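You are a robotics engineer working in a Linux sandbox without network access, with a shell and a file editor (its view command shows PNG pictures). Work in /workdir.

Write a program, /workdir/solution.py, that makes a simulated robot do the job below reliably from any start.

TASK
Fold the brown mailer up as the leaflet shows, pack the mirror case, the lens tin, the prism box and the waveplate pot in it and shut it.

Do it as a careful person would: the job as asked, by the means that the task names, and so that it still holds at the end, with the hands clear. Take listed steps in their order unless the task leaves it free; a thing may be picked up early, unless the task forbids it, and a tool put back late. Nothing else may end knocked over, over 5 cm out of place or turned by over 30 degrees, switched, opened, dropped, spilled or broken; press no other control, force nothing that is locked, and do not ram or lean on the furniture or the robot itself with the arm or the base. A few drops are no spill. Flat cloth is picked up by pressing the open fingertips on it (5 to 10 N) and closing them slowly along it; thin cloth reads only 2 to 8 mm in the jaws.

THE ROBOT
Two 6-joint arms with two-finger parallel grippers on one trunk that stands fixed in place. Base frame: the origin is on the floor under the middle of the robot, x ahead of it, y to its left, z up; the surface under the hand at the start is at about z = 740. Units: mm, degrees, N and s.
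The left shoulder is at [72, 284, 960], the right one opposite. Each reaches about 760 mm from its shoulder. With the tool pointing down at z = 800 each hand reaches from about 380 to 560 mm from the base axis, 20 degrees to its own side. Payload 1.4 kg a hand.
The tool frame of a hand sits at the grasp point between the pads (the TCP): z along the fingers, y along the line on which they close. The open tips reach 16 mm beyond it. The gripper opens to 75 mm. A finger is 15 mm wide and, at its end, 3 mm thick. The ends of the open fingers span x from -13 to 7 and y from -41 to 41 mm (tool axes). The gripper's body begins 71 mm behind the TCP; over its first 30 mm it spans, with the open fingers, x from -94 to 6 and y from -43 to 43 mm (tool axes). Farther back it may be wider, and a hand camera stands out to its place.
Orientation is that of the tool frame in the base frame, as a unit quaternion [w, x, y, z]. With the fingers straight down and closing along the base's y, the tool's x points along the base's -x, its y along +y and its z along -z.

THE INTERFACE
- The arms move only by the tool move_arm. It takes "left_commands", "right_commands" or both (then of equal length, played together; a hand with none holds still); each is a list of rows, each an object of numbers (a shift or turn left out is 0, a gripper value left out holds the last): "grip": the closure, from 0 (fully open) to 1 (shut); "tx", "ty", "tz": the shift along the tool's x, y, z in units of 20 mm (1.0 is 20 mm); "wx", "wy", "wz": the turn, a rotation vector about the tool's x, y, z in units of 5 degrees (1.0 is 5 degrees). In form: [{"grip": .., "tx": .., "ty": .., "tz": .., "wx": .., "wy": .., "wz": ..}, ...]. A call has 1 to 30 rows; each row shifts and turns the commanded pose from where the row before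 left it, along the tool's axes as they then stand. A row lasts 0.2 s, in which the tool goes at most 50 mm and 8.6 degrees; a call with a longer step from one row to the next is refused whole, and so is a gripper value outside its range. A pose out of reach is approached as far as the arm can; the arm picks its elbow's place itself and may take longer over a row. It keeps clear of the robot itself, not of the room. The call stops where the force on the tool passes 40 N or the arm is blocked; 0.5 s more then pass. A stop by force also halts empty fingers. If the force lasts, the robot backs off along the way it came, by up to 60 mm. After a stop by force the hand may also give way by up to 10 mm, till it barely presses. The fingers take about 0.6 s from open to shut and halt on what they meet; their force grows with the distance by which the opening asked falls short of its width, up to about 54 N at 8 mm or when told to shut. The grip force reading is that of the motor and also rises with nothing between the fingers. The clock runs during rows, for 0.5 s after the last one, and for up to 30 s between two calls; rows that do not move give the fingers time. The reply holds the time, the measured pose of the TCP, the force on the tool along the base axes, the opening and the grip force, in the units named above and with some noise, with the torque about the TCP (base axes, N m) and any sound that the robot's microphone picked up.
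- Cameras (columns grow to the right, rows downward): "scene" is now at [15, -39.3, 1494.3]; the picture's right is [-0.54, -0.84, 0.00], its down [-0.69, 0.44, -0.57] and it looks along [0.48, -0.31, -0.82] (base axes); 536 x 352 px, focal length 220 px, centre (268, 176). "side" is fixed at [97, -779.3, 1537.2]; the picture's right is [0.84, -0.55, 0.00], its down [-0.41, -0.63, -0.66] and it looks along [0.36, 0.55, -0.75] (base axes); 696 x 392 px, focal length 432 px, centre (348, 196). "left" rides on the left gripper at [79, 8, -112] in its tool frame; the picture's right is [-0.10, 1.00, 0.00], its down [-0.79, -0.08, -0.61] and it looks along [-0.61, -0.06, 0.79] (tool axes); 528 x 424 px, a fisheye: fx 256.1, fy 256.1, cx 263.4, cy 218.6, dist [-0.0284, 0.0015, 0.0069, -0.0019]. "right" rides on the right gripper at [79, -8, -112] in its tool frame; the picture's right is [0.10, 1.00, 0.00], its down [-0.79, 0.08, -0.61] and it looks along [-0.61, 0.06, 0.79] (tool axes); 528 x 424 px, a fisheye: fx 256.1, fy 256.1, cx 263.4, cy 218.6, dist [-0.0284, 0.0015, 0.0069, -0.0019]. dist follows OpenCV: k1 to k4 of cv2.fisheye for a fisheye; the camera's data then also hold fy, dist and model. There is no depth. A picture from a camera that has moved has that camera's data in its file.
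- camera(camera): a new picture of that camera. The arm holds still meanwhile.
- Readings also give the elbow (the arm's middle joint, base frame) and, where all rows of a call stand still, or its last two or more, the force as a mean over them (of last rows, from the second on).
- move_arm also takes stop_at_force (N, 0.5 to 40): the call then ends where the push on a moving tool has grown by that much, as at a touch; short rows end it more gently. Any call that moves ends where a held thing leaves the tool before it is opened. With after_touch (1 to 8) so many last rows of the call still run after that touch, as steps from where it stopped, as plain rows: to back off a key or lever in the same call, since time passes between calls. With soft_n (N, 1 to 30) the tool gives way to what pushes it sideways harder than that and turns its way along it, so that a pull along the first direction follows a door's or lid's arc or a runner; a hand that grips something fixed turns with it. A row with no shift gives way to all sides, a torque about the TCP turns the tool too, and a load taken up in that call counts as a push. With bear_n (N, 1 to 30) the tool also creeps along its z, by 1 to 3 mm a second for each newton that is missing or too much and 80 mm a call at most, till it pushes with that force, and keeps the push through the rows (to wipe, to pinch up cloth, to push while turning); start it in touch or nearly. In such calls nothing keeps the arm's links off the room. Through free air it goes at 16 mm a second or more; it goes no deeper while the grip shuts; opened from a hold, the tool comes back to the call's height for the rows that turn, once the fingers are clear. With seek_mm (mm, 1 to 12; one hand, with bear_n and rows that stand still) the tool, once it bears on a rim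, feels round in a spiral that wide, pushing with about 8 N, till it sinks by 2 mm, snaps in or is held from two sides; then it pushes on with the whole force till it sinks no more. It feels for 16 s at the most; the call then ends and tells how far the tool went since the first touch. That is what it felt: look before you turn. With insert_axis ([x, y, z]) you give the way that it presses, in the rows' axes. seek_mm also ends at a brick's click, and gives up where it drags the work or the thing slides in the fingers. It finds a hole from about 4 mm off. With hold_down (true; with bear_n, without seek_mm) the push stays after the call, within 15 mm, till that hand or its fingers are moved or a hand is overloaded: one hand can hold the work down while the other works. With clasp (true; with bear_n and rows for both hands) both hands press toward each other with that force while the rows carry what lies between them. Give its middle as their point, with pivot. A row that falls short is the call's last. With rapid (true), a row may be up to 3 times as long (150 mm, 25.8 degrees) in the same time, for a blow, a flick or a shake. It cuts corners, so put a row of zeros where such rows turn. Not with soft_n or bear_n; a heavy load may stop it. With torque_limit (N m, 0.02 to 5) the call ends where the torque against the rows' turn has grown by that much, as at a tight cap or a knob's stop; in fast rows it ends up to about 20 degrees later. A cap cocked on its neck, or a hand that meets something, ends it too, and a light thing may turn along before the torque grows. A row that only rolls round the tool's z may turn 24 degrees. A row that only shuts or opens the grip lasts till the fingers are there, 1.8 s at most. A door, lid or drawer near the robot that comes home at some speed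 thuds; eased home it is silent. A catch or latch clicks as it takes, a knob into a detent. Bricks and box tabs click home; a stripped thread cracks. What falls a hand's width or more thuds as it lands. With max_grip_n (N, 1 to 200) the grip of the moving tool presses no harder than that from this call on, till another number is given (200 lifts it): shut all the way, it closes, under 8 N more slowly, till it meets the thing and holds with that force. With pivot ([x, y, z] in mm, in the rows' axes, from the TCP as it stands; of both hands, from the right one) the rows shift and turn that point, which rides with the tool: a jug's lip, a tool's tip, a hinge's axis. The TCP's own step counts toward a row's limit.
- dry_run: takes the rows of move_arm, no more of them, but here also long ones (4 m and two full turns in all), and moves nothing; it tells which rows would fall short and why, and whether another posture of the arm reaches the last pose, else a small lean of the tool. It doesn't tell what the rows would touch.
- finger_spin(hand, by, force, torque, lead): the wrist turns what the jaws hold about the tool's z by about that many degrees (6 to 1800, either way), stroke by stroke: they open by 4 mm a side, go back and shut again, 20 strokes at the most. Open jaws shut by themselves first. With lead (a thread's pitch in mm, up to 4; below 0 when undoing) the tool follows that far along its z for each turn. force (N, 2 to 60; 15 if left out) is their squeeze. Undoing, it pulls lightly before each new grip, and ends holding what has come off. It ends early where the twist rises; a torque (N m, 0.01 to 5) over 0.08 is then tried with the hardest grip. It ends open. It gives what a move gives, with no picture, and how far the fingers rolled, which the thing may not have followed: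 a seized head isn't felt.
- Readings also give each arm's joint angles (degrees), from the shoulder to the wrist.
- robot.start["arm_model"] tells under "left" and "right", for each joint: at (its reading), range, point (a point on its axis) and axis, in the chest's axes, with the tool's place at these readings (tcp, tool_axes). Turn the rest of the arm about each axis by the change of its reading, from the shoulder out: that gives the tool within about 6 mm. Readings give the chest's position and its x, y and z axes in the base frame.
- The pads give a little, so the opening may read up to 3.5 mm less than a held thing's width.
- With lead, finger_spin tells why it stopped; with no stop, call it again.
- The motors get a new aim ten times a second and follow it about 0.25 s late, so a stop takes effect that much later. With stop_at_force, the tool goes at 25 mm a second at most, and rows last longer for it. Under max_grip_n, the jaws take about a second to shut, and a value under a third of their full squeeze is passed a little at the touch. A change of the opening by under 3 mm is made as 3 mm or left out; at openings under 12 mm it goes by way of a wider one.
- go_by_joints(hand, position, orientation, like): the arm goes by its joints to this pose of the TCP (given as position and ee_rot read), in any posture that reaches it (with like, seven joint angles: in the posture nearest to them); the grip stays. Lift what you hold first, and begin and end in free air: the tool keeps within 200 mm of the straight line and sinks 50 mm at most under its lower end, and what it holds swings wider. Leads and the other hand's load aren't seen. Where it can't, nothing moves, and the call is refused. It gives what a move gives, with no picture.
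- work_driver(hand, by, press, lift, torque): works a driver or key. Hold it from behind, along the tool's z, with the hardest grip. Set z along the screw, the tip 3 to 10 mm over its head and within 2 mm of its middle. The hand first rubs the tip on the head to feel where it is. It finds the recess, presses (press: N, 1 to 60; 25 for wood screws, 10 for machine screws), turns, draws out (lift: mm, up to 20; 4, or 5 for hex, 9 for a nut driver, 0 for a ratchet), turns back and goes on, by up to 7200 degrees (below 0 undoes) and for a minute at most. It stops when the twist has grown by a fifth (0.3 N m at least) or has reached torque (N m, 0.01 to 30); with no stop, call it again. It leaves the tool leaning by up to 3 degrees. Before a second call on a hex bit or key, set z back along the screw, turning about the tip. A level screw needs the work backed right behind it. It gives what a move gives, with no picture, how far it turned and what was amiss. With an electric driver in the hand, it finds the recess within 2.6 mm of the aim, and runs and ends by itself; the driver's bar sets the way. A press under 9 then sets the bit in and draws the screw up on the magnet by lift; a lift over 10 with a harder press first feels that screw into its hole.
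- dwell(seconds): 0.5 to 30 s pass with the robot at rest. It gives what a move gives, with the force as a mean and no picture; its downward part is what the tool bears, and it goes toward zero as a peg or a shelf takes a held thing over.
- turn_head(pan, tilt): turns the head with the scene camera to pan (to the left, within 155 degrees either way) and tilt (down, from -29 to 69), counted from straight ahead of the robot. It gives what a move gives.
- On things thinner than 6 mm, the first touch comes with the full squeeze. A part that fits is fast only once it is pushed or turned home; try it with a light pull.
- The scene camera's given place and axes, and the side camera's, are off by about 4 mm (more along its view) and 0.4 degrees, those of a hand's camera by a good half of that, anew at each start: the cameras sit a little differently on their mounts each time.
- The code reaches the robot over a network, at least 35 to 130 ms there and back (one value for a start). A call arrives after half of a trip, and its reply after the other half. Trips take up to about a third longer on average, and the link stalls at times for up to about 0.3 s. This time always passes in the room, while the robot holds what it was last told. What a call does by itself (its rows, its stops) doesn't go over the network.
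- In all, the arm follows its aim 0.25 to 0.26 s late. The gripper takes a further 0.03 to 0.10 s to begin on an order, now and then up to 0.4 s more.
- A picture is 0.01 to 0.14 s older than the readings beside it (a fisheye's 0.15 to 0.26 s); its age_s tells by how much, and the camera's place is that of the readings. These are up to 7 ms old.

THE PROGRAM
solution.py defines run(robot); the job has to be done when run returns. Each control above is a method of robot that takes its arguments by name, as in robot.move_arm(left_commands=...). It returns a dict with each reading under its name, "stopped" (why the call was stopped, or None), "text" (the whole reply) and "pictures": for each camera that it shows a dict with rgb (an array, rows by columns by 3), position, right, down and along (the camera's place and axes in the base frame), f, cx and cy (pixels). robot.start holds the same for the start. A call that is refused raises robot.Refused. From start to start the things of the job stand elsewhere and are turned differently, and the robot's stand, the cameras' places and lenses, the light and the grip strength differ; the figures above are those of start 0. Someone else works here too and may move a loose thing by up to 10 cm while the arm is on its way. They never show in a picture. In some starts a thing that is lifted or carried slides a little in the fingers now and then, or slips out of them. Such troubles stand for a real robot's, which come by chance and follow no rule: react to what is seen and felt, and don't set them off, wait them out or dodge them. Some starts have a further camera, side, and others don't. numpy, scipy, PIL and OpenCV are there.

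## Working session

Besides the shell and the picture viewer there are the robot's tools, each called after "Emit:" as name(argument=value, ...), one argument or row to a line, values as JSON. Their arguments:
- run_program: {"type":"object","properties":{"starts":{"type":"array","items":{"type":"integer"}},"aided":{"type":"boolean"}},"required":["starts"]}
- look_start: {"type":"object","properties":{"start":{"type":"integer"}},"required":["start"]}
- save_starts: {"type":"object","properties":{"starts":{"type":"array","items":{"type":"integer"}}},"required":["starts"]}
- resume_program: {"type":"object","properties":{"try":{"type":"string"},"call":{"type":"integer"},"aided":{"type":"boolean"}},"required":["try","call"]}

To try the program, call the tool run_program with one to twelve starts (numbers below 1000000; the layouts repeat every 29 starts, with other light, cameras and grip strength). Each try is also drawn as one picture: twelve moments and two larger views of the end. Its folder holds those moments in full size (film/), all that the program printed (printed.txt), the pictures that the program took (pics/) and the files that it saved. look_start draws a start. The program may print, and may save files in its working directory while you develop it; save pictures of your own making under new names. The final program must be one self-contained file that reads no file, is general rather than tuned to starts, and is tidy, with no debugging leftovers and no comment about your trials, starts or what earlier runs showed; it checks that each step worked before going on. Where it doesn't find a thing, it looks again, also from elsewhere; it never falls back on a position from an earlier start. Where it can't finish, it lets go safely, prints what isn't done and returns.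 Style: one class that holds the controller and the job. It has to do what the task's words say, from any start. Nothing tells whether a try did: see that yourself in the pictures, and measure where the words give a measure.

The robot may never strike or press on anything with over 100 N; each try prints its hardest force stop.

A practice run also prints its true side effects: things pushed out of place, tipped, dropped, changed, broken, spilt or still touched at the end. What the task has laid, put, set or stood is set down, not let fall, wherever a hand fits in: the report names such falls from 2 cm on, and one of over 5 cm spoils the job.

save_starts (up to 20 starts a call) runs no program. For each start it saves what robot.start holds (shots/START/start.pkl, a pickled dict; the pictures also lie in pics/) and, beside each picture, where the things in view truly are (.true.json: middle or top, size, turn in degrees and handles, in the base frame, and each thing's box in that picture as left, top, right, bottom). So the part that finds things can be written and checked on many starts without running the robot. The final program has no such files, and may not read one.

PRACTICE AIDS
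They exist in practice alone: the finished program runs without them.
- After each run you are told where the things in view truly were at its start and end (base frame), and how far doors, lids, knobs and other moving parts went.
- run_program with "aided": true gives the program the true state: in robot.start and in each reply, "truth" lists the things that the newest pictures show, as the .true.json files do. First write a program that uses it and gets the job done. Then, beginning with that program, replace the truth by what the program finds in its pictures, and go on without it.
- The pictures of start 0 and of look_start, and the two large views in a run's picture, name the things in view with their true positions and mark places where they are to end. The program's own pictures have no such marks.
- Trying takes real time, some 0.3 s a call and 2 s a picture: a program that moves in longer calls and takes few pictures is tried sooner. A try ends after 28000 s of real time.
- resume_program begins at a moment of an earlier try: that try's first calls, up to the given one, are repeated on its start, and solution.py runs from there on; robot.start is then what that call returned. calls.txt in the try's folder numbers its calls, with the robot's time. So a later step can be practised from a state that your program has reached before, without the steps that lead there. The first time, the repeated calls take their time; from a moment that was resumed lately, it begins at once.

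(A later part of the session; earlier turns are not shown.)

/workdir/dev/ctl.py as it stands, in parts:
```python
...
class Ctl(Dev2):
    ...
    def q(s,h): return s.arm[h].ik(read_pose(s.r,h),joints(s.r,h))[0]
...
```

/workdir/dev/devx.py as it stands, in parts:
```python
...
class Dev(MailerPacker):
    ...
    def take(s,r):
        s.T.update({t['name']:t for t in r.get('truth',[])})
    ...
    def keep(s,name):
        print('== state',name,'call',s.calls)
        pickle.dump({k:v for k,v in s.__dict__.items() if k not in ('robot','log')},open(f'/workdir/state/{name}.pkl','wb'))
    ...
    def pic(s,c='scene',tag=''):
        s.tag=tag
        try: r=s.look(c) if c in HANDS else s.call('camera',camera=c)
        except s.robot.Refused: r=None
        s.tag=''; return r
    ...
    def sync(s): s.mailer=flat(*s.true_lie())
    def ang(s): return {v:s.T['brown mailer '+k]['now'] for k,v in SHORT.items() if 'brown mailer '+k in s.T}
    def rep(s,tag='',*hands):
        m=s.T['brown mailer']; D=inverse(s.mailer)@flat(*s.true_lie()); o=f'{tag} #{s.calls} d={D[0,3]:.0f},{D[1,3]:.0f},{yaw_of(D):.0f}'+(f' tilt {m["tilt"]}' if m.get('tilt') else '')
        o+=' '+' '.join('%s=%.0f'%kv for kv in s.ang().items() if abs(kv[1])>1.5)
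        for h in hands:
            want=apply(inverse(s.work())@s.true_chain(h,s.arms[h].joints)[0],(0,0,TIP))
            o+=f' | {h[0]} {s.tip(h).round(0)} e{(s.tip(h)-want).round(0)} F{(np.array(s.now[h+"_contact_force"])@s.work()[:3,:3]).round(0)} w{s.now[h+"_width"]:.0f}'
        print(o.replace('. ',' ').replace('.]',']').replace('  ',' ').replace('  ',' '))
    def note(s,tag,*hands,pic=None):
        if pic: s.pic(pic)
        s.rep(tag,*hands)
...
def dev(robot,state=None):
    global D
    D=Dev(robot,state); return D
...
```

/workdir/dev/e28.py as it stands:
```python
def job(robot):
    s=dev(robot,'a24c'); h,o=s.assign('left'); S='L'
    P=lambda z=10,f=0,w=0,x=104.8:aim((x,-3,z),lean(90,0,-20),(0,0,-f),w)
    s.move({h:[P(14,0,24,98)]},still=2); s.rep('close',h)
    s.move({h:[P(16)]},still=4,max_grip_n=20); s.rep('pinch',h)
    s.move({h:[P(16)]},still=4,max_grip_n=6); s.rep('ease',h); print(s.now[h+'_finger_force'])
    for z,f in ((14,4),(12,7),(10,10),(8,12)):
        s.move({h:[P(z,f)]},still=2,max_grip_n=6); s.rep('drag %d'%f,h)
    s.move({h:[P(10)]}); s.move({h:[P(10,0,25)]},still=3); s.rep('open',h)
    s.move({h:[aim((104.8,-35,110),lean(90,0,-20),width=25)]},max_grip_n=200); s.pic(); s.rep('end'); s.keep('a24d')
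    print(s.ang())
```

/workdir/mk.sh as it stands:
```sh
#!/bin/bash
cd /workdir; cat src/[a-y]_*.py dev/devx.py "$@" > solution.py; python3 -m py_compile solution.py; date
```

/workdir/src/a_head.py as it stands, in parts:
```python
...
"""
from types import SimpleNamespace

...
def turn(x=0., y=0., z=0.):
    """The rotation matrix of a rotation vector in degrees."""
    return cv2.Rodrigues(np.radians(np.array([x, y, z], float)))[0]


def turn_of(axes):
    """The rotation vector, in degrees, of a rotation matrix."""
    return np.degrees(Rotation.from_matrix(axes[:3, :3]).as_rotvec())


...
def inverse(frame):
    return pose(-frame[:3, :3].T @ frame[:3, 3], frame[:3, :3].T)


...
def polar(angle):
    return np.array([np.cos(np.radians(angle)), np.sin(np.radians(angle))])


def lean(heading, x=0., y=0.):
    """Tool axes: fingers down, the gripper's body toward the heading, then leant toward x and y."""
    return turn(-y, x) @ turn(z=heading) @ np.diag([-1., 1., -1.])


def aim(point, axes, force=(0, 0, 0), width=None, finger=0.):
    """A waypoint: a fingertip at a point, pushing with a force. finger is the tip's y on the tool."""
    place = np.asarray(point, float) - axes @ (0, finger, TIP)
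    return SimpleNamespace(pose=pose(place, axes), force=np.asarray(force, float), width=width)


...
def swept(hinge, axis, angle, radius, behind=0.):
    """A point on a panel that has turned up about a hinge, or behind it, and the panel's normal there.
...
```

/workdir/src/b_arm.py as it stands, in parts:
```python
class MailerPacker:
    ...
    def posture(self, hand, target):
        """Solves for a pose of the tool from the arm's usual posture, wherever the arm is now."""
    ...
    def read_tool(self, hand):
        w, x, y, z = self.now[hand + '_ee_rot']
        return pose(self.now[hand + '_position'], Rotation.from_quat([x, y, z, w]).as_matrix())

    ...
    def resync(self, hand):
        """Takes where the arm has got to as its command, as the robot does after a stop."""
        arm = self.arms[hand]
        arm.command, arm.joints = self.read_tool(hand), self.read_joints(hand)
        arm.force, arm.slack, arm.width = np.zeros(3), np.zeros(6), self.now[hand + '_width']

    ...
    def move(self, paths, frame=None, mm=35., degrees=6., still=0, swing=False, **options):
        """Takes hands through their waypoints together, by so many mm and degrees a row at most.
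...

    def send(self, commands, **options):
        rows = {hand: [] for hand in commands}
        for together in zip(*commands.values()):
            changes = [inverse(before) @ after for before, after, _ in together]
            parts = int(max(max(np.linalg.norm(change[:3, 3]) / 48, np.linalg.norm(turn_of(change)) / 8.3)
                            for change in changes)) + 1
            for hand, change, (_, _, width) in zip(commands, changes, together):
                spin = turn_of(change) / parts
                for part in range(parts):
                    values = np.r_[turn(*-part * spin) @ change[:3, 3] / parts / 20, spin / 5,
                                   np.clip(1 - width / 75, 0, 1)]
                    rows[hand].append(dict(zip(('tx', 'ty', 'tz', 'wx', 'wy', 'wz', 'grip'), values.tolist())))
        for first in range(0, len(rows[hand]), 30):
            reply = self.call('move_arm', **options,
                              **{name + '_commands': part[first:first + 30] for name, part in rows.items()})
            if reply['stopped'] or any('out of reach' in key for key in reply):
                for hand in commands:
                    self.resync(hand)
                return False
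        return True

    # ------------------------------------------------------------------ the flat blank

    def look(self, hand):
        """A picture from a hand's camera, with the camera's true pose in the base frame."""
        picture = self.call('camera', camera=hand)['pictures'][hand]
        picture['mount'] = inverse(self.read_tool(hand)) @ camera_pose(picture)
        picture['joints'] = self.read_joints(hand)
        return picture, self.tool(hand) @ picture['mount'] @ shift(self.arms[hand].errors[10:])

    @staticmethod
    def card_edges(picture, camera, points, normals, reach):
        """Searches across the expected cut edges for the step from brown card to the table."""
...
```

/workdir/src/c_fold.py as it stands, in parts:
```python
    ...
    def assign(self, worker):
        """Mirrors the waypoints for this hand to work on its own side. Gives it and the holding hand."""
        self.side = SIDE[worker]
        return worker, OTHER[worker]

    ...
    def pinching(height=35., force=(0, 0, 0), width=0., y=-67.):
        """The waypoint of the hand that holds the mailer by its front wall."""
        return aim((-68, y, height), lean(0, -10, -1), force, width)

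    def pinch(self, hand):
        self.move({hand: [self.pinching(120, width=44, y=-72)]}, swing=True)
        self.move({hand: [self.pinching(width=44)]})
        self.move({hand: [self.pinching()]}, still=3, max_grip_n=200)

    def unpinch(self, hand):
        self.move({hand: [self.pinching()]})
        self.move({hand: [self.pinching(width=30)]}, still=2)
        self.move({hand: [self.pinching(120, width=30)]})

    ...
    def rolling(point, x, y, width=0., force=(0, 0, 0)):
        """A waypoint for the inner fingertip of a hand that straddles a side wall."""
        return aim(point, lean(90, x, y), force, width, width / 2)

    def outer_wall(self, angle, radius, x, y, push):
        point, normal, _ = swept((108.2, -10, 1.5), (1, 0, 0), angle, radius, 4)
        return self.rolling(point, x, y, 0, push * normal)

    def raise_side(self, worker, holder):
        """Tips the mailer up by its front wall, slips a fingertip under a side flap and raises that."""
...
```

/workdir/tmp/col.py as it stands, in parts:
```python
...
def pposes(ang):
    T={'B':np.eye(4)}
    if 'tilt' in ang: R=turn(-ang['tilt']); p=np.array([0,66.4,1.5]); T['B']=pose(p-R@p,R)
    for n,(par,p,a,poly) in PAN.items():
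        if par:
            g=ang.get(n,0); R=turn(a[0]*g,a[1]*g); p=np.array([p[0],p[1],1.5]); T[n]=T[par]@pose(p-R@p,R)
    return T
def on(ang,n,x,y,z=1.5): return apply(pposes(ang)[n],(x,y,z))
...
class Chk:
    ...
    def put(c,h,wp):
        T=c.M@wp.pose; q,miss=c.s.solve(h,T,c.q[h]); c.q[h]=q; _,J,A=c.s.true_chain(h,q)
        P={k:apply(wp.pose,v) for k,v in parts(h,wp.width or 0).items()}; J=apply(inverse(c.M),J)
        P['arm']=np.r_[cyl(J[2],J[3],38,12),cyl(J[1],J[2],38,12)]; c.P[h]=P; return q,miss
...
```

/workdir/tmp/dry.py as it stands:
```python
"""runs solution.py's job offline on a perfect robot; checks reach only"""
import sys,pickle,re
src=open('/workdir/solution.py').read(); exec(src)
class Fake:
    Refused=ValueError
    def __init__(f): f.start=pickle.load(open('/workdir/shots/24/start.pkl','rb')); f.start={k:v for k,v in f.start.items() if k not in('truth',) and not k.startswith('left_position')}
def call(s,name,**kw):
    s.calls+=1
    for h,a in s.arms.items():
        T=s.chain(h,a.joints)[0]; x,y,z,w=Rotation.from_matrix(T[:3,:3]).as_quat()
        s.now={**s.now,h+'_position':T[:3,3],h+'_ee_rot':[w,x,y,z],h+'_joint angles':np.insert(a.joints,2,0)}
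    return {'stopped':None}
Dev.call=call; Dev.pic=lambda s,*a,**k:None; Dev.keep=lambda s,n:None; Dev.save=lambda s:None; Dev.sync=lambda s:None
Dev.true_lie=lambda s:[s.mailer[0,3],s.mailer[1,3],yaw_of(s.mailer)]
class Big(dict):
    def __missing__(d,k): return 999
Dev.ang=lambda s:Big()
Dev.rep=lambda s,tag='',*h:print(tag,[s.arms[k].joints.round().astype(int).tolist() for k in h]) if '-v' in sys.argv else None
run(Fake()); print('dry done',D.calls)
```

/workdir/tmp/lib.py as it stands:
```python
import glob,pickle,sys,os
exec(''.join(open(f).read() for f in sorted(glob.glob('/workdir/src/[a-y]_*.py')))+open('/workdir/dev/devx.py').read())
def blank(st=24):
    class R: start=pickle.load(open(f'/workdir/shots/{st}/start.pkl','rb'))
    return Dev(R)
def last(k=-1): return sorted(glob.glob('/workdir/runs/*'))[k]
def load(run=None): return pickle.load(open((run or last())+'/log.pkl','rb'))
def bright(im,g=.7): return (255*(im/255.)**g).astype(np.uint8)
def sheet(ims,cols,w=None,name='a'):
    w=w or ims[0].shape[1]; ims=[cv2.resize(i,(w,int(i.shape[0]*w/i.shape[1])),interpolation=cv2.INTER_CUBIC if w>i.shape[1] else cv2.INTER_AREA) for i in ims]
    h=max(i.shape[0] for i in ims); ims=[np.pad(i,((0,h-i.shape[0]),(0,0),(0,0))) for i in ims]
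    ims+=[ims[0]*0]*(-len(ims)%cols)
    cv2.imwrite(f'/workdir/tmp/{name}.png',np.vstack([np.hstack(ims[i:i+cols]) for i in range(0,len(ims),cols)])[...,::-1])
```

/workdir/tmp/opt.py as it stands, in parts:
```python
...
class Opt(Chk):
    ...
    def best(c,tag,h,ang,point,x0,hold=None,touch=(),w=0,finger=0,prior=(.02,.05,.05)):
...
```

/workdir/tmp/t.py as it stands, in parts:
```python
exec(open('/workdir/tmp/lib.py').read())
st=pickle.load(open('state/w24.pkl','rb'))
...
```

```bash
cd /workdir; python3 - <<'E'
import sys; sys.path.insert(0,'tmp')
exec(open('tmp/lib.py').read())
L=load()
r=L[0]['reply']; print(repr(r['stopped'])); print([k for k in r if not k.startswith(('left','right'))]); print(r['text'])
E
grep -h ">>" runs/*/printed.txt | sed 's/>> [0-9]* //' | sed 's/[0-9][0-9.]*/N/g' | cut -c1-200 | sort | uniq -c | sort -rn | head -30
```

```text
'stopped in row 3 (left hand): the held thing left the tool; the commanded pose is now the measured one'
['stopped', 'text', 'clock', 'chest position', 'chest axes', 'head pan, tilt', 'stopped in row 3 (left hand)', 'truth', 'pictures']
clock: 350.2
left_position: [384.4, 96.5, 770.1]
left_ee_rot: [0.174, -0.024, 0.984, -0.018]
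left_contact_force: [-0.3, 0.4, -0.1]
left_mean force: [1.52, -0.7, 0.55]
left_torque: [0.0, 0.0, 0.0]
left_width: 24.6
left_finger_force: 0.8
left_joint angles: [32.5, 31.9, 0.0, 115.1, 15.2, 99.4, 33.8]
left_elbow: [194.0, 213.9, 1184.0]
right_position: [320.3, -61.9, 790.4]
right_ee_rot: [-0.103, 0.703, -0.702, -0.056]
right_contact_force: [-0.1, -0.3, -0.1]
right_mean force: [0.02, 0.19, 18.05]
right_torque: [0.04, 0.0, -0.03]
right_width: 2.1
right_finger_force: 54.8
right_joint angles: [44.4, 26.9, 0.0, 116.6, 24.8, 83.5, -44.9]
right_elbow: [159.0, -201.8, 1195.2]
left joints allow a turn about the tool's z of: [40.0, -80.0]
chest position: [0.0, -0.1, 960.1]
chest axes: [[1.0, 0.0, 0.0], [0.0, 1.0, 0.0], [0.0, 0.0, 1.0]]
head pan, tilt: [-8.2, 62.0]
stopped in row 3 (left hand): the held thing left the tool; the commanded pose is now the measured one
     50    hardest press of base, trunk or arm so far: N N
      8    stops so far: N, the hardest at N N
      6    the right forearm leant on something, up to N N
      3    stopped in row N (right hand): the arm was blocked (forearm on something outside); the commanded pose is now the measured one
      2    stopped in row N (right hand): the force on the tool passed its limit at N N (the readings are from after the stop); the commanded pose is now the measured one
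      2    stopped in row N (left hand): the force on the tool passed its limit at N N (the readings are from after the stop); the commanded pose is now the measured one
      2    right hand out of reach, approached as far as the arm can: row N (row N: the arm would meet the robot's body; short by N mm and N degrees)
      2    right hand out of reach, approached as far as the arm can: row N (row N: joint N at its end (N is at the shoulder); short by N mm and N degrees)
      2    left hand out of reach, approached as far as the arm can: row N (row N: the arm would meet the robot's body; short by N mm and N degrees)
      2    left hand out of reach, approached as far as the arm can: row N (row N: the arm would meet the other arm; short by N mm and N degrees)
      2    >> right hand out of reach, approached as far as the arm can: row N (row N: the arm would meet the other arm; short by N mm and N degrees)
      1    stopped in row N (right hand): the held thing left the tool; the commanded pose is now the measured one
      1    stopped in row N (right hand): the arm was blocked (hand on something outside); the commanded pose is now the measured one
      1    stopped in row N (left hand): the held thing left the tool; the commanded pose is now the measured one
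      1    >> left hand out of reach, approached as far as the arm can: row N (row N: the arm would meet the other arm; short by N mm and N degrees)
      1    >> left hand out of reach, approached as far as the arm can: row N (row N: joint N at its end (N is at the shoulder); short by N mm and N degrees)
```

```bash
cd /workdir; python3 - <<'E'
p='src/b_arm.py'; s=open(p).read()
a=s.index("    def send(self, commands, **options):"); b=s.index("    # ------------------------------------------------------------------ the flat blank")
new='''    def send(self, commands, **options):
        """Plays commands in as many rows and calls as they take. Tells whether nothing stopped them."""
        commands = {hand: list(route) for hand, route in commands.items()}
        while commands[next(iter(commands))]:
            rows, owners = {hand: [] for hand in commands}, []
            for index, together in enumerate(zip(*commands.values())):
                changes = [inverse(before) @ after for before, after, _ in together]
                parts = int(max(max(np.linalg.norm(change[:3, 3]) / 48, np.linalg.norm(turn_of(change)) / 8.3)
                                for change in changes)) + 1
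                if len(owners) + parts > 30:
                    break
                owners += [index] * parts
                for hand, change, (_, _, width) in zip(commands, changes, together):
                    spin = turn_of(change) / parts
                    for part in range(parts):
                        values = np.r_[turn(*-part * spin) @ change[:3, 3] / parts / 20, spin / 5,
                                       np.clip(1 - width / 75, 0, 1)]
                        rows[hand].append(dict(zip(('tx', 'ty', 'tz', 'wx', 'wy', 'wz', 'grip'), values.tolist())))
            reply = self.call('move_arm', **options, **{hand + '_commands': part for hand, part in rows.items()})
            lost = re.search(r'row (\\d+).*left the tool', reply['stopped'] or '')
            if (reply['stopped'] and not lost) or any('out of reach' in key for key in reply):
                for hand in commands:
                    self.resync(hand)
                return False
            done = owners[min(int(lost[1]), len(owners)) - 1] if lost else owners[-1] + 1
            for hand, route in commands.items():
                del route[:done]
                if lost:
                    route[0] = (self.read_tool(hand), *route[0][1:])
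        return True

'''
s=s[:a]+new+s[b:]
open(p,'w').write(s)
p='src/a_head.py'; s=open(p).read(); s=s.replace("from types import","import re\nfrom types import"); open(p,'w').write(s)
E
./mk.sh dev/e28.py; python3 tmp/dry.py
```

```text
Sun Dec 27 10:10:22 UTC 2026
2.6
{}
dry done 142
```

Emit:
resume_program(
  try="041_start24",
  call=132,
  aided=true,
)

```text
start 24: the program ran to its end; ended at 364 s after 11 calls; force stops 0; side effects: wj mailer front is still touched; picture: runs/046_start24/film.png
truly, at the start (base frame, mm): brown mailer middle [378.0, -29.0, 741.0], turned -79.0 degrees; mirror case middle [577.0, 299.0, 749.0], turned -42.0 degrees; brown mailer inside top [382.0, -28.0, 743.0], turned -79.0 degrees; lens tin middle [486.0, 336.0, 749.0], turned 67.0 degrees; prism box middle [292.0, -280.0, 749.0], turned 128.0 degrees; waveplate pot middle [483.0, -475.0, 749.0], turned -160.0 degrees; brown mailer left outer wall middle [351.0, 108.0, 741.0], turned to 0.0 degrees (shut 90.0, open 0.0); brown mailer left wall top middle [345.0, 143.0, 741.0], turned to 0.0 degrees (shut 90.0, open 0.0); brown mailer right front ear middle [308.0, -180.0, 741.0], turned to -0.0 degrees (shut 90.0, open 0.0); brown mailer left front ear middle [257.0, 85.0, 741.0], turned to -0.0 degrees (shut 90.0, open 0.0); brown mailer left inner wall middle [338.0, 176.0, 741.0], turned to 0.0 degrees (shut 90.0, open 0.0); brown mailer front wall middle [282.0, -48.0, 741.0], turned to 0.0 degrees (shut 90.0, open 0.0); brown mailer right outer wall middle [404.0, -167.0, 741.0], turned to 0.0 degrees (shut 90.0, open 0.0); brown mailer right wall top middle [411.0, -201.0, 741.0], turned to 0.0 degrees (shut 90.0, open 0.0); brown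 mailer left back ear middle [447.0, 122.0, 741.0], turned to 0.0 degrees (shut 90.0, open 0.0); brown mailer right inner wall middle [417.0, -235.0, 741.0], turned to 0.0 degrees (shut 90.0, open 0.0)
truly, at the end (base frame, mm): brown mailer middle [392.0, 4.0, 742.0], turned -89.0 degrees; mirror case middle [577.0, 299.0, 749.0], turned -42.0 degrees; brown mailer inside top [396.0, 4.0, 743.0], turned -89.0 degrees; lens tin middle [486.0, 336.0, 749.0], turned 67.0 degrees; prism box middle [292.0, -280.0, 749.0], turned 128.0 degrees; brown mailer right front ear middle [356.0, -102.0, 773.0], turned to 90.5 degrees (shut 90.0, open 0.0); brown mailer left wall top middle [391.0, 109.0, 805.0], turned to 82.0 degrees (shut 90.0, open 0.0); brown mailer front wall middle [325.0, 3.0, 773.0], turned to 88.1 degrees (shut 90.0, open 0.0); brown mailer left front ear middle [353.0, 108.0, 773.0], turned to 89.6 degrees (shut 90.0, open 0.0); brown mailer left inner wall middle [391.0, 105.0, 775.0], turned to 97.3 degrees (shut 90.0, open 0.0); brown mailer left outer wall middle [391.0, 112.0, 773.0], turned to 89.6 degrees (shut 90.0, open 0.0); brown mailer right outer wall middle [394.0, -136.0, 742.0], turned to 0.8 degrees (shut 90.0, open 0.0); brown mailer right back ear middle [431.0, -101.0, 773.0], turned to 89.1 degrees (shut 90.0, open 0.0); brown mailer left lid wing middle [461.0, 125.0, 872.0], turned to 1.4 degrees (shut 90.0, open 0.0); brown mailer left back ear middle [429.0, 109.0, 773.0], turned to 89.6 degrees (shut 90.0, open 0.0); brown mailer right wall top middle [395.0, -171.0, 743.0], turned to -0.1 degrees (shut 90.0, open 0.0)
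truly, parts that move: brown mailer left outer wall turns from 90 (shut) to 0 (open) degrees: 0 at the start, 0 to 89.9 on the way, 89.6 at the end; brown mailer left wall top turns from 90 (shut) to 0 (open) degrees: 0 at the start, 0 to 98.2 on the way, 82 at the end; brown mailer right front ear turns from 90 (shut) to 0 (open) degrees: -0 at the start, -0 to 90.5 on the way, 90.5 at the end; brown mailer left front ear turns from 90 (shut) to 0 (open) degrees: -0 at the start, -0 to 90 on the way, 89.6 at the end; brown mailer left inner wall turns from 90 (shut) to 0 (open) degrees: 0 at the start, 0 to 109.7 on the way, 97.3 at the end; brown mailer front wall turns from 90 (shut) to 0 (open) degrees: 0 at the start, 0 to 88.1 on the way, 88.1 at the end; brown mailer right outer wall turns from 90 (shut) to 0 (open) degrees: 0 at the start, 0 to 0.9 on the way, 0.8 at the end; brown mailer right wall top turns from 90 (shut) to 0 (open) degrees: 0 at the start, -0.1 to 0 on the way, -0.1 at the end
close #133 d=1,-0,0 FW=88 BW=87 LFE=90 RFE=90 LBE=90 RBE=89 LO=89 LT=85 LI=80 | l [98 -2 13] e[-0 1 -1] F[-1 1 -1] w25
pinch #134 d=1,-0,0 FW=88 BW=87 LFE=90 RFE=90 LBE=90 RBE=89 LO=89 LT=76 LI=96 | l [102 -1 14] e[-3 2 -2] F[1 1 1] w17
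ease #135 d=0,0,0 FW=88 BW=86 LFE=90 RFE=90 LBE=90 RBE=89 LO=90 LT=69 LI=110 | l [104 -2 14] e[-0 1 -2] F[-1 0 0] w10
7.7
drag 4 #136 d=0,0,0 FW=88 BW=86 LFE=90 RFE=90 LBE=90 RBE=89 LO=90 LT=69 LI=110 | l [104 -1 15] e[-1 2 1] F[-0 1 6] w10
   >> 137 heard: click, click
drag 7 #137 d=0,0,0 FW=88 BW=86 LFE=90 RFE=90 LBE=90 RBE=89 LO=90 LT=80 LI=100 | l [103 -1 14] e[-2 2 2] F[-1 -0 7] w9
drag 10 #138 d=0,0,0 FW=88 BW=88 LFE=90 RFE=90 LBE=90 RBE=89 LO=90 LT=82 LI=98 | l [103 -2 7] e[-2 1 -3] F[-1 1 9] w9
drag 12 #139 d=0,0,0 FW=88 BW=88 LFE=90 RFE=90 LBE=90 RBE=89 LO=90 LT=82 LI=98 | l [103 -2 7] e[-2 1 -1] F[-0 0 12] w9
open #141 d=0,0,0 FW=88 BW=88 LFE=90 RFE=90 LBE=90 RBE=89 LO=90 LT=82 LI=97 | l [107 -5 8] e[ 2 -2 -2] F[-0 1 -0] w25
end #143 d=0,0,0 FW=88 BW=88 LFE=90 RFE=90 LBE=90 RBE=89 LO=90 LT=82 LI=97
== state a24d call 143
{'FW': 88.1, 'BW': 87.6, 'LID': 1.0, 'TK': -0.3, 'LFE': 89.6, 'RFE': 90.5, 'LBE': 89.6, 'RBE': 89.1, 'LO': 89.6, 'LT': 82.0, 'LI': 97.3, 'RO': 0.8, 'RT': -0.1, 'RI': 0.0, 'LW': 1.4, 'RW': -0.4}
```

```bash
cd /workdir
cat tmp/col.py tmp/opt.py
```

```text
exec(open('/workdir/tmp/lib.py').read())
from scipy.spatial import cKDTree
def _mirror(poly): return [(-x,y) for x,y in poly][::-1]
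PAN={'B':(None,None,None,[(-108.2,-66.4),(108.2,-66.4),(108.2,66.4),(-108.2,66.4)]),
 'FW':('B',(0,-66.4),(-1,0),[(-104.8,-129),(104.8,-129),(104.8,-66.4),(-104.8,-66.4)]),
 'BW':('B',(0,66.4),(1,0),[(-104.8,66.4),(104.8,66.4),(104.8,129),(-104.8,129)]),
 'LID':('BW',(0,129),(1,0),[(-96.6,129),(96.6,129),(96.6,258.6),(-96.6,258.6)]),
 'TK':('LID',(0,258.6),(1,0),[(-92.3,258.6),(92.3,258.6),(91.8,302),(87,311),(77,315.6),(-77,315.6),(-87,311),(-91.8,302)])}
for n,par,x,poly in (('FE','FW',104.8,[(104.8,-127.2),(142,-124.8),(167,-111.3),(167,-73),(163,-69.5),(104.8,-69.5)]),
   ('BE','BW',104.8,[(104.8,69.5),(163,69.5),(167,73),(167,111.3),(142,124.8),(104.8,127.2)]),
   ('O','B',108.2,[(108.2,-68),(171.2,-68),(171.2,68),(108.2,68)]),('T','O',171.2,[(171.2,-63.6),(178,-63.6),(178,63.6),(171.2,63.6)]),
   ('I','T',178,[(178,-63.4),(238.8,-60.7),(238.8,60.7),(178,63.4)]),
   ('W','LID',96.6,[(96.6,131),(117,139.3),(134.8,158.5),(150.7,186.7),(150.7,233.5),(96.6,252.5)])):
    for sd,sg in (('R',1),('L',-1)):
        PAN[sd+n]=(par if par in ('B','FW','BW','LID') else sd+par,(sg*x,0),(0,-sg),poly if sg>0 else _mirror(poly))
def pposes(ang):
    T={'B':np.eye(4)}
    if 'tilt' in ang: R=turn(-ang['tilt']); p=np.array([0,66.4,1.5]); T['B']=pose(p-R@p,R)
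    for n,(par,p,a,poly) in PAN.items():
        if par:
            g=ang.get(n,0); R=turn(a[0]*g,a[1]*g); p=np.array([p[0],p[1],1.5]); T[n]=T[par]@pose(p-R@p,R)
    return T
def on(ang,n,x,y,z=1.5): return apply(pposes(ang)[n],(x,y,z))
def boxpts(x,y,z,st=5):
    g=np.stack(np.meshgrid(*[np.linspace(a,b,max(2,int((b-a)/st)+1)) for a,b in (x,y,z)],indexing='ij'),-1)
    m=np.ones(g.shape[:3],bool); m[1:-1,1:-1,1:-1]=False; return g[m]
def cyl(a,b,r,st=7):
    a,b=np.array(a,float),np.array(b,float); u=unit(b-a); v=unit(np.cross(u,(.3,.5,.8))); w=np.cross(u,v)
    t=np.linspace(0,1,int(np.linalg.norm(b-a)/st)+2); f=np.linspace(0,6.28,int(6.28*r/st)+3)
    return (a+t[:,None,None]*(b-a)+r*(np.cos(f)[:,None]*v+np.sin(f)[:,None]*w)).reshape(-1,3)
FS=np.array([(16,-5,7,2.5),(0,-18,7,6),(-20,-36,7,13),(-40,-55,7,22),(-58,-70,7,30),(-75,-70,7,30)])[::-1]
def parts(h,w):
    F=[]
    for z in np.arange(16,-76,-2.):
        x0,x1,t=[np.interp(z,FS[:,0],FS[:,k]) for k in (1,2,3)]
        F.append(boxpts((x0,x1),(w/2,w/2+t),(z,z),4))
    F=np.vstack(F); F=np.r_[F,F*(1,-1,1)]; cy=-8*SIDE[h]
    return dict(tip=F[F[:,2]>6],fing=F[F[:,2]<=6],body=boxpts((-94,6),(-45,45),(-101,-71)),cyl=np.r_[cyl((-44,0,-101),(-44,0,-200),30),cyl((-44,0,-200),(-44,0,-255),38)],
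                cam=np.r_[boxpts((66,98),(cy-20,cy+20),(-136,-102)),cyl((-14,cy,-120),(70,cy,-120),7)])
def pdist(P,poly):
    poly=np.array(poly,float); a=poly; b=np.roll(poly,-1,0); d=b-a; Q=P[:,None,:2]-a
    t=np.clip((Q*d).sum(-1)/(d*d).sum(-1),0,1); e=np.linalg.norm(Q-t[...,None]*d,axis=-1).min(1)
    cr=d[:,0]*Q[...,1]-d[:,1]*Q[...,0]; ins=(cr>=0).all(1)|(cr<=0).all(1)
    return np.hypot(np.where(ins,0,e),P[:,2]-1.5)-1.5
class Chk:
    def __init__(c,x=350,y=0,yaw=-90):
        c.s=blank(24); c.M=flat(x,y,yaw); c.q={h:c.s.solve(h,aim((330,-SIDE[h]*200,850),lean(0)).pose,c.s.read_joints(h))[0] for h in HANDS}; c.P={}
    def put(c,h,wp):
        T=c.M@wp.pose; q,miss=c.s.solve(h,T,c.q[h]); c.q[h]=q; _,J,A=c.s.true_chain(h,q)
        P={k:apply(wp.pose,v) for k,v in parts(h,wp.width or 0).items()}; J=apply(inverse(c.M),J)
        P['arm']=np.r_[cyl(J[2],J[3],38,12),cyl(J[1],J[2],38,12)]; c.P[h]=P; return q,miss
    def __call__(c,tag,ang,lim=12,**wps):
        o=tag; T=pposes(ang)
        for h,wp in wps.items():
            q,miss=c.put(h,wp); o+=f' | {h[0]} q{q.round(0).astype(int)}'+(f' MISS {miss:.0f}' if miss>.5 else '')
            for k,P in c.P[h].items():
                for n in PAN:
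                    d=pdist(apply(inverse(T[n]),P),PAN[n][3]).min()
                    if d<(lim if k not in('tip','fing') else 2 if k=='tip' else 3): o+=f' {k}-{n}:{d:.0f}'
                if k not in('tip',) and P[:,2].min()<(2 if k=='fing' else 8): o+=f' {k}-table:{P[:,2].min():.0f}'
                W=apply(c.M,P); m=(W[:,0]<150)&(W[:,2]<920)&(W[:,2]>840)
                if k!='arm' and m.any(): o+=f' {k}-PLATE'
        if len(c.P)==2:
            a,b=[np.vstack(list(c.P[h].values())) for h in HANDS]; d=cKDTree(a[::3]).query(b[::3])[0].min()
            if d<80: o+=f' | hands {d:.0f}'
        print(o.replace('  ',' ').replace('  ',' '))
exec(open('/workdir/tmp/col.py').read())
from scipy.optimize import minimize
from functools import lru_cache
Z=(0,0,0)
@lru_cache(None)
def sparse(h,w):
    P=parts(h,w); r=np.random.default_rng(0); o={}
    F=[]
    for z in np.arange(4,-76,-6.):
        x0,x1,t=[np.interp(z,FS[:,0],FS[:,k]) for k in (1,2,3)]
        F+=[(x,g*(w/2+y),z) for x in np.linspace(x0,x1,4) for y in (0,t) for g in (1,-1)]
    o['fing']=np.array(F); o['body']=boxpts((-94,6),(-45,45),(-101,-71),12); cy=-8*SIDE[h]
    o['cyl']=np.r_[cyl((-44,0,-101),(-44,0,-200),30,16),cyl((-44,0,-200),(-44,0,-255),38,16)]
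    o['cam']=np.r_[boxpts((66,98),(cy-20,cy+20),(-136,-102),12),cyl((-14,cy,-120),(70,cy,-120),7,14)]
    return o
class Opt(Chk):
    def cloud(c,h,wp):
        T=c.M@wp.pose; q,miss=c.s.solve(h,T,c.q[h]); _,J,A=c.s.true_chain(h,q); J=apply(inverse(c.M),J)
        P={k:apply(wp.pose,v) for k,v in sparse(h,int(wp.width or 0)).items()}; P['arm']=cyl(J[2],J[3],38,25)
        return P,q,miss
    def cost(c,h,wp,T,other,touch,want=20):
        P,q,miss=c.cloud(h,wp); big=np.vstack([P[k] for k in P if k!='fing']); J=miss**2
        lim=c.s.arms[h].limits; J+=(np.maximum(0,14-np.minimum(q-lim[:,0],lim[:,1]-q))**2).sum()*.5+max(0,50-q[2])**2*.2
        for n in PAN:
            I=inverse(T[n]); d=pdist(apply(I,big),PAN[n][3]).min(); J+=max(0,want-d)**2
            d=pdist(apply(I,P['fing']),PAN[n][3]).min(); J+=max(0,(2 if n in touch else 8)-d)**2*2
        J+=max(0,30-big[:,2].min())**2
        W=apply(c.M,big); J+=max(0,190-W[W[:,2]<930,0].min(initial=999))**2
        if other is not None: J+=max(0,45-other.query(np.r_[big,P['fing']])[0].min())**2*.5
        return J
    def best(c,tag,h,ang,point,x0,hold=None,touch=(),w=0,finger=0,prior=(.02,.05,.05)):
        T=pposes(ang); other=None; wps={}
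        if hold is not None:
            c.put(OTHER[h],hold); other=cKDTree(np.vstack(list(c.P[OTHER[h]].values()))[::3]); wps[OTHER[h]]=hold
        x0=np.array(x0,float); mk=lambda x:aim(point,lean(*x),Z,w,finger); c.put(h,mk(x0))
        f=lambda x:c.cost(h,mk(x),T,other,touch)+(np.array(prior)*(x-x0)**2).sum()
        r=minimize(f,x0,method='Nelder-Mead',options=dict(initial_simplex=np.r_[[x0],x0+np.diag([20,10,10])],maxfev=90,xatol=1,fatol=1))
        c(f'{tag} {r.x.round(0).astype(int)} J{r.fun:.0f}',ang,lim=15,**{h:mk(r.x)},**{}); return r.x
```

```bash
cd /workdir; cat > tmp/t.py <<'E'
exec(open('/workdir/tmp/opt.py').read())
c=Opt(390,0,-90)
A=dict(FW=88,BW=88,LFE=90,RFE=90,LBE=90,RBE=90,LO=90,LT=85,LI=95,RO=90,RT=85,RI=95)
hold=c.s.pinching()
x=(70,45,0)
for w in (0,30,60,90,120,150,170):
    a=dict(A,RW=w,LID=8*np.cos(np.radians(w)),LW=100)
    p=on(a,'RW',96.6+42,129+66,-3)
    x=c.best(f'w{w} {p.round(0)}','right',a,p,x,hold,touch=('RW',))
E
time python3 tmp/t.py
```

```text
w0 [139. 66. 130.] [60 45 8] J13 | r q[ 3 51 69 68 45 30] tip-RW:-1 fing-RW:-0
w30 [135. 46. 128.] [60 45 8] J0 | r q[ 3 47 78 63 45 30] tip-RW:-1 fing-RW:1
w60 [121. 32. 129.] [60 45 8] J0 | r q[ 5 43 84 58 45 33] tip-RW:-1
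w90 [101. 29. 131.] [60 45 8] J0 | r q[ 8 42 85 55 45 37] tip-RW:-1
w120 [ 79. 37. 134.] [57 45 8] J0 | r q[10 43 84 52 44 43] tip-RW:0
w150 [ 62. 54. 133.] [23 46 -8] J38 | r q[ 12 31 107 20 48 87] tip-RW:0
w170 [ 56. 68. 131.] [ 13 39 -31] J33 | r q[ 17 22 128 -15 64 105] tip-RW:-0 fing-RW:3
real	0m5.774s
user	0m5.539s
sys	0m0.213s
```

```bash
cd /workdir; cat > tmp/t.py <<'E'
exec(open('/workdir/tmp/opt.py').read())
c=Opt(390,0,-90)
A=dict(FW=88,BW=88,LFE=90,RFE=90,LBE=90,RBE=90,LO=90,LT=85,LI=95,RO=90,RT=85,RI=95,LW=100,RW=100)
hold=c.s.pinching(); c.put('left',hold)
for beta in (25,40,55):
  for hd in (0,180):
    c.q['right']=c.s.posture('right',c.M@aim((60,66,230),lean(hd,beta)).pose)[0]
    print(beta,hd)
    for L,t in ((0,0),(-15,37),(-30,73),(-45,110),(-30,110)):
        a=dict(A,LID=L,TK=t); T=pposes(a)['TK']
        p=on(a,'TK',55,258.6+25); R=T[:3,:3]@turn(-90)@lean(hd,beta)
        c(f' {L} {t} {p.round(0)}',a,right=aim(p,R,width=3))
E
time python3 tmp/t.py
```

```text
25 0
 0 0 [ 55. 74. 219.] | r q[ 17 34 69 70 66 109] tip-TK:-0 fing-TK:-0
 -15 37 [ 55. 98. 211.] | r q[ 19 22 93 38 73 108] tip-TK:-0 fing-TK:-0
 -30 73 [ 55. 121. 193.] | r q[ 20 18 113 2 79 105] tip-TK:-0 fing-TK:-0 | hands 73
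 -45 110 [ 55. 141. 164.] | r q[ 21 26 128 -41 84 99] tip-TK:-0 fing-TK:-0 fing-RW:-1 | hands 51
 -30 110 [ 55. 113. 179.] | r q[ 23 29 140 -69 88 95] tip-TK:-0 fing-TK:-0 fing-RW:-1 | hands 24
25 180
 0 0 [ 55. 74. 219.] | r q[ 27 44 44 81 67 -61] tip-TK:-0 fing-TK:-0
 -15 37 [ 55. 98. 211.] | r q[ 30 25 80 44 78 -62] tip-TK:-0 fing-TK:-0 | hands 80
 -30 73 [ 55. 121. 193.] | r q[ 32 18 106 8 88 -66] tip-TK:-0 fing-TK:-0 | hands 66
 -45 110 [ 55. 141. 164.] | r q[ 34 24 125 -36 96 -75] tip-TK:-0 fing-TK:-0 | hands 34
 -30 110 [ 55. 113. 179.] | r q[ 38 28 137 -65 103 -82] tip-TK:-0 fing-TK:-0 | hands 6
40 0
 0 0 [ 55. 74. 219.] | r q[ 13 32 81 58 51 107] tip-TK:-0 fing-TK:-0
 -15 37 [ 55. 98. 211.] | r q[ 14 24 98 28 56 106] tip-TK:-0 fing-TK:-0
 -30 73 [ 55. 121. 193.] | r q[ 14 23 113 -5 60 102] tip-TK:-0 fing-TK:-0
 -45 110 [ 55. 141. 164.] | r q[ 14 32 123 -44 63 97] tip-TK:-0 fing-TK:-0 fing-RW:-1 | hands 74
 -30 110 [ 55. 113. 179.] | r q[ 16 33 134 -68 65 94] tip-TK:-0 fing-TK:-0 fing-RW:-1 | hands 56
40 180
 0 0 [ 55. 74. 219.] | r q[ 22 34 64 65 53 -62] tip-TK:-0 fing-TK:-0
 -15 37 [ 55. 98. 211.] | r q[ 24 21 91 33 61 -65] tip-TK:-0 fing-TK:-0
 -30 73 [ 55. 121. 193.] | r q[ 25 16 113 -2 69 -70] tip-TK:-0 fing-TK:-0
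 -45 110 [ 55. 141. 164.] | r q[ 27 24 129 -44 74 -78] tip-TK:-0 fing-TK:-0 fing-RW:-1 | hands 52
 -30 110 [ 55. 113. 179.] | r q[ 30 27 141 -70 80 -84] tip-TK:-0 fing-TK:-0 fing-RW:-1 | hands 35
55 0
 0 0 [ 55. 74. 219.] | r q[ 10 32 91 45 36 107] tip-TK:-0 fing-TK:-0
 -15 37 [ 55. 98. 211.] | r q[ 10 29 101 17 39 105] tip-TK:-0 fing-TK:-0
 -30 73 [ 55. 121. 193.] | r q[ 10 31 110 -12 42 101] tip-TK:-0 fing-TK:-0
 -45 110 [ 55. 141. 164.] | r q[ 10 40 115 -44 44 96] tip-TK:-0 fing-TK:-0 fing-RW:-1
 -30 110 [ 55. 113. 179.] | r q[ 11 39 125 -65 45 93] tip-TK:-0 fing-TK:-0 fing-RW:-1
55 180
 0 0 [ 55. 74. 219.] | r q[ 16 29 79 51 38 -62] tip-TK:-0 fing-TK:-0
 -15 37 [ 55. 98. 211.] | r q[ 18 20 99 21 44 -66] tip-TK:-0 fing-TK:-0
 -30 73 [ 55. 121. 193.] | r q[ 19 18 116 -10 49 -71] tip-TK:0 fing-TK:-0
 -45 110 [ 55. 141. 164.] | r q[ 19 28 128 -48 53 -79] tip-TK:-0 fing-TK:-0 fing-RW:-1
 -30 110 [ 55. 113. 179.] | r q[ 22 30 139 -72 56 -85] tip-TK:-0 fing-TK:-0 fing-RW:-1 | hands 68
real	0m5.050s
user	0m4.720s
sys	0m0.485s
```

```bash
cd /workdir; cat >> src/c_fold.py <<'E'

    def roll_side(self, worker):
        """Stands an outer wall up, rolls the inner wall over the ears and pulls its tabs into their slots."""
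        def topping(angle, behind, width, push):
            point, normal, _ = swept((108.2, -3, 64.5), (1, 0, 0), angle, 33, behind)
            return self.rolling(point, 20, -20, width, push * normal)

        def lowering(angle, slant, radius, push, margin):
            point, normal, _ = swept((101.4, -3, 64.5), (1, 0, 0), angle, radius, 1.5)
            return self.rolling(point, slant, -20, (110 + margin - point[0]) / polar(slant)[0], (0, 0, push * normal[2]))

        def squeezing(height, pull=0., width=0., x=104.8):
            return aim((x, -3, height), lean(90, 0, -20), (0, 0, -pull), width)

        self.move({worker: [self.outer_wall(30, 115, 42, -10, 0)]})
        self.move({worker: [self.outer_wall(*row) for row in (
            (55, 108, 38, -12, .8), (72, 102, 30, -15, 1.4), (89, 96, 20, -20, 1.8))]}, mm=12)
        self.move({worker: [topping(*row) for row in (
            (100, 4, 0, 3.5), (120, 4, 30, 4), (145, 3.5, 56, 4), (165, 3, 56, 4), (182, 2, 56, 4))]}, mm=6, still=1)
        self.note('T', worker)
        self.move({worker: [lowering(*row) for row in (
            (200, 17, 35, 4, 5), (220, 10, 42, 3, 4), (235, 5, 52, 2, 4), (242, 0, 59, 1, 4))]}, mm=5, still=1)
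        self.note('I', worker)
        self.move({worker: [squeezing(14, 0, 24, 98)]}, still=2)
        self.move({worker: [squeezing(16)]}, still=7, max_grip_n=20)
        self.move({worker: [squeezing(16)]}, still=3, max_grip_n=6)
        self.note('pinch', worker)
        self.move({worker: [squeezing(*row) for row in ((14, 4), (12, 7), (10, 10), (8, 12))]}, mm=1, still=2)
        self.note('drag', worker)
        self.move({worker: [squeezing(10), squeezing(10, 0, 25)]}, still=3, max_grip_n=200)
        self.move({worker: [aim((104.8, -35, 110), lean(90, 0, -20))]})

    def fold_wing(self, worker):
        """Overfolds a wing of the upright lid, so that it springs back to just past square."""
        def pushing(angle, heading, x, y, push, behind=4.):
            cos, sin = polar(angle)
            give = 3 * push * cos
            point = (96.6 + 42 * cos + behind * sin, 68 - give - 42 * sin + behind * cos, 128)
            return aim(point, lean(heading, x, y), (-push * sin, -push * cos, 0), 0)

        self.move({worker: [aim((215, 20, 130), lean(65, 40, 0), width=0), aim((190, 90, 130), lean(60, 45, 8)),
                            pushing(-20, 60, 45, 8, 0)]})
        self.move({worker: [pushing(*row) for row in (
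            (0, 60, 45, 8, 2), (30, 60, 45, 8, 3), (60, 60, 45, 8, 3), (90, 60, 45, 8, 3), (120, 50, 45, 2, 3),
            (150, 25, 45, -14, 3), (168, 15, 39, -31, 3.3, 3))]}, mm=12)
        self.note('wing', worker)
        self.call('dwell', seconds=10)
        self.note('wing max', worker, pic='scene')
        self.move({worker: [pushing(150, 25, 45, -14, 1.8), pushing(120, 50, 45, 2, .5), pushing(85, 60, 45, 8, 0),
                            aim((200, -10, 140), lean(60, 40, 0))]}, mm=15)
        self.note('wing rest', pic='scene')

    def fold_tuck(self, worker):
        """Takes the tuck flap by its faces and folds it, while the lid bends back out of the way."""
        def gripping(lid, tuck, width, depth=30., pull=0.):
            hinge, normal, _ = swept((30, 68, 64.5), (0, 1, 0), 90 + lid, 129.6)
            point = swept(hinge, (0, 1, 0), 90 + lid + tuck, depth)[0]
            return aim(point, turn(lid + tuck) @ lean(180, 50), -pull * normal, width)

        above = gripping(0, 0, 60, 80)
        self.move({worker: [aim((200, 0, 250), lean(130, 40, 0), width=60)]}, swing=True)
        self.move({worker: [above, gripping(0, 0, 60)]})
        self.move({worker: [gripping(0, 0, 0)]}, still=3)
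        self.note('tuck grip', worker, pic='scene')
        self.move({worker: [gripping(-.41 * tuck, tuck, 0, pull=3) for tuck in (15, 40, 65, 90, 110)]}, mm=10, degrees=4,
                  still=3)
        self.note('tuck max', worker, pic='side')
        self.move({worker: [gripping(-35, 85, 0, pull=1.5), gripping(-22, 60, 0)]}, mm=10)
        self.move({worker: [gripping(-22, 60, 40)]}, still=2)
        self.move({worker: [gripping(-22, 60, 40, 85), aim((220, 20, 230), lean(130, 40, 0))]})
        self.note('tuck rest', pic='scene')
E
cat > dev/e29.py <<'E'
def job(robot):
    s=dev(robot,'a24d'); s.sync(); h,o=s.assign('left')
    s.fold_wing(h); s.pic('side'); s.keep('b24')
    if s.ang()['LW']<70: return
    s.sync(); s.assign('right'); s.move({'left':[aim((-200,-60,140),lean(120,-20,0))]})
    s.assign('left'); s.unpinch('right'); s.move({'right':[aim((-220,-60,140),lean(60,-10,0))]},swing=True)
    s.pic(); s.sync(); h,o=s.assign('right'); s.pinch(o); s.move({o:[s.pinching(force=(0,0,-15))]}); s.rep('swap',o)
    s.raise_side(h,o); s.rep('raised'); s.sync(); s.keep('b24b')
    s.roll_side(h); s.pic(); s.rep('rolled'); s.keep('b24c')
    if s.ang()['RT']<75: return
    s.sync(); s.fold_wing(h); s.keep('b24d')
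    s.sync(); s.fold_tuck(h); s.pic('side'); s.keep('b24e')
E
./mk.sh dev/e29.py; python3 tmp/dry.py -v; sed -n 1,40p dev/e23.py
```

```text
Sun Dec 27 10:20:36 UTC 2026
wing [[17, 22, 130, -17, 64, 105]]
wing max [[17, 22, 130, -17, 64, 105]]
wing rest []
swap [[43, 28, 114, 30, 83, -44]]
under [[-11, 47, 110, 29, 37, -16], [43, 25, 111, 36, 83, -45]]
down [[-10, 45, 110, 31, 37, -14], [43, 28, 114, 30, 83, -44]]
O up [[23, 11, 124, 14, 78, 25]]
raised []
T [[24, 20, 126, 4, 79, 27]]
I [[35, 32, 116, 12, 100, 33]]
pinch [[33, 30, 117, 12, 99, 32]]
drag [[33, 31, 118, 10, 99, 32]]
rolled []
wing [[18, 21, 131, -20, 63, 104]]
wing max [[18, 21, 131, -20, 63, 104]]
wing rest []
tuck grip [[23, 28, 78, 47, 43, -57]]
tuck max [[27, 26, 131, -54, 63, -77]]
tuck rest []
dry done 183
def job(robot):
    s=dev(robot,'s24'); F,L='right','left'
    s.loosen_walls(F); s.locate(); s.fold_back_wall(F); s.pic(); s.rep('bw'); s.locate(); s.fold_front_wall(F); s.pic(); s.rep('fw'); s.locate(); s.keep('x24')
    s.move({F:[aim((300,-400,900),lean(0))]},WORLD,swing=True)
    s.pinch(L); s.rep('pinched',L); s.carry(L,np.array([390,0,-90.])); s.move({L:[s.pinching(force=(0,0,-15))]}); s.pic(); s.rep('carried',L); s.locate(); s.keep('y24')
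    s.fold_ears(F); s.unpinch(L); s.pic(); s.rep('ears R'); s.locate()
    s.move({L:[aim((-230,-30,150),lean(90))]},swing=True)
    s.assign(L); s.pinch(F); s.move({F:[s.pinching(force=(0,0,-15))]}); s.rep('pinched',F); s.locate(); s.fold_ears(L); s.pic(); s.rep('ears L'); s.pic('side'); s.keep('z24')
```

Emit:
resume_program(
  try="046_start24",
  call=143,
  aided=true,
)

```text
start 24: the program ran to its end; ended at 386 s after 7 calls; force stops 0; side effects: wj mailer front is still touched; picture: runs/047_start24/film.png
truly, at the start (base frame, mm): brown mailer middle [378.0, -29.0, 741.0], turned -79.0 degrees; mirror case middle [577.0, 299.0, 749.0], turned -42.0 degrees; brown mailer inside top [382.0, -28.0, 743.0], turned -79.0 degrees; lens tin middle [486.0, 336.0, 749.0], turned 67.0 degrees; prism box middle [292.0, -280.0, 749.0], turned 128.0 degrees; waveplate pot middle [483.0, -475.0, 749.0], turned -160.0 degrees; brown mailer left outer wall middle [351.0, 108.0, 741.0], turned to 0.0 degrees (shut 90.0, open 0.0); brown mailer left wall top middle [345.0, 143.0, 741.0], turned to 0.0 degrees (shut 90.0, open 0.0); brown mailer right front ear middle [308.0, -180.0, 741.0], turned to -0.0 degrees (shut 90.0, open 0.0); brown mailer left front ear middle [257.0, 85.0, 741.0], turned to -0.0 degrees (shut 90.0, open 0.0); brown mailer left inner wall middle [338.0, 176.0, 741.0], turned to 0.0 degrees (shut 90.0, open 0.0); brown mailer front wall middle [282.0, -48.0, 741.0], turned to 0.0 degrees (shut 90.0, open 0.0); brown mailer right outer wall middle [404.0, -167.0, 741.0], turned to 0.0 degrees (shut 90.0, open 0.0); brown mailer right wall top middle [411.0, -201.0, 741.0], turned to 0.0 degrees (shut 90.0, open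 0.0); brown mailer left back ear middle [447.0, 122.0, 741.0], turned to 0.0 degrees (shut 90.0, open 0.0); brown mailer right inner wall middle [417.0, -235.0, 741.0], turned to 0.0 degrees (shut 90.0, open 0.0)
truly, at the end (base frame, mm): brown mailer middle [386.0, 4.0, 744.0], turned -87.0 degrees; mirror case middle [577.0, 299.0, 749.0], turned -42.0 degrees; brown mailer inside top [390.0, 5.0, 745.0], turned -87.0 degrees; lens tin middle [486.0, 336.0, 749.0], turned 67.0 degrees; prism box middle [292.0, -280.0, 749.0], turned 128.0 degrees; brown mailer right front ear middle [354.0, -102.0, 772.0], turned to 90.4 degrees (shut 90.0, open 0.0); brown mailer front wall middle [319.0, 1.0, 773.0], turned to 90.7 degrees (shut 90.0, open 0.0); brown mailer right outer wall middle [393.0, -135.0, 744.0], turned to 1.1 degrees (shut 90.0, open 0.0); brown mailer left lid wing middle [434.0, 127.0, 875.0], turned to 14.5 degrees (shut 90.0, open 0.0); brown mailer right back ear middle [427.0, -99.0, 774.0], turned to 89.0 degrees (shut 90.0, open 0.0); brown mailer right wall top middle [395.0, -170.0, 745.0], turned to -0.1 degrees (shut 90.0, open 0.0); brown mailer left wall top middle [379.0, 109.0, 807.0], turned to 82.4 degrees (shut 90.0, open 0.0); brown mailer left outer wall middle [380.0, 113.0, 775.0], turned to 89.6 degrees (shut 90.0, open 0.0); brown mailer back wall middle [451.0, 8.0, 777.0], turned to 91.2 degrees (shut 90.0, open 0.0); brown mailer right inner wall middle [397.0, -205.0, 746.0], turned to 0.0 degrees (shut 90.0, open 0.0); brown mailer left inner wall middle [380.0, 106.0, 776.0], turned to 96.8 degrees (shut 90.0, open 0.0)
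truly, parts that move: brown mailer left outer wall turns from 90 (shut) to 0 (open) degrees: 0 at the start, 0 to 89.9 on the way, 89.6 at the end; brown mailer left wall top turns from 90 (shut) to 0 (open) degrees: 0 at the start, 0 to 98.2 on the way, 82.4 at the end; brown mailer right front ear turns from 90 (shut) to 0 (open) degrees: -0 at the start, -0 to 90.5 on the way, 90.4 at the end; brown mailer left front ear turns from 90 (shut) to 0 (open) degrees: -0 at the start, -0 to 90 on the way, 89.6 at the end; brown mailer left inner wall turns from 90 (shut) to 0 (open) degrees: 0 at the start, 0 to 109.7 on the way, 96.8 at the end; brown mailer front wall turns from 90 (shut) to 0 (open) degrees: 0 at the start, 0 to 90.7 on the way, 90.7 at the end; brown mailer right outer wall turns from 90 (shut) to 0 (open) degrees: 0 at the start, 0 to 1.1 on the way, 1.1 at the end; brown mailer right wall top turns from 90 (shut) to 0 (open) degrees: 0 at the start, -0.1 to 0 on the way, -0.1 at the end
wing #145 d=6,5,-4 tilt 2 FW=90 BW=88 LID=9 LFE=90 RFE=90 LBE=90 RBE=89 LO=90 LT=82 LI=97 LW=31 | l [ 84 101 140] e[28 35 12] F[6 3 1] w0
wing max #147 d=7,5,-4 tilt 2 FW=90 BW=88 LID=9 LFE=90 RFE=90 LBE=90 RBE=89 LO=90 LT=82 LI=97 LW=31 | l [ 83 100 139] e[27 34 11] F[ 7 2 -1] w0
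wing rest #149 d=-0,-6,2 tilt 2 FW=91 BW=91 LID=9 LFE=90 RFE=90 LBE=90 RBE=89 LO=90 LT=82 LI=97 LW=14
== state b24 call 150
```

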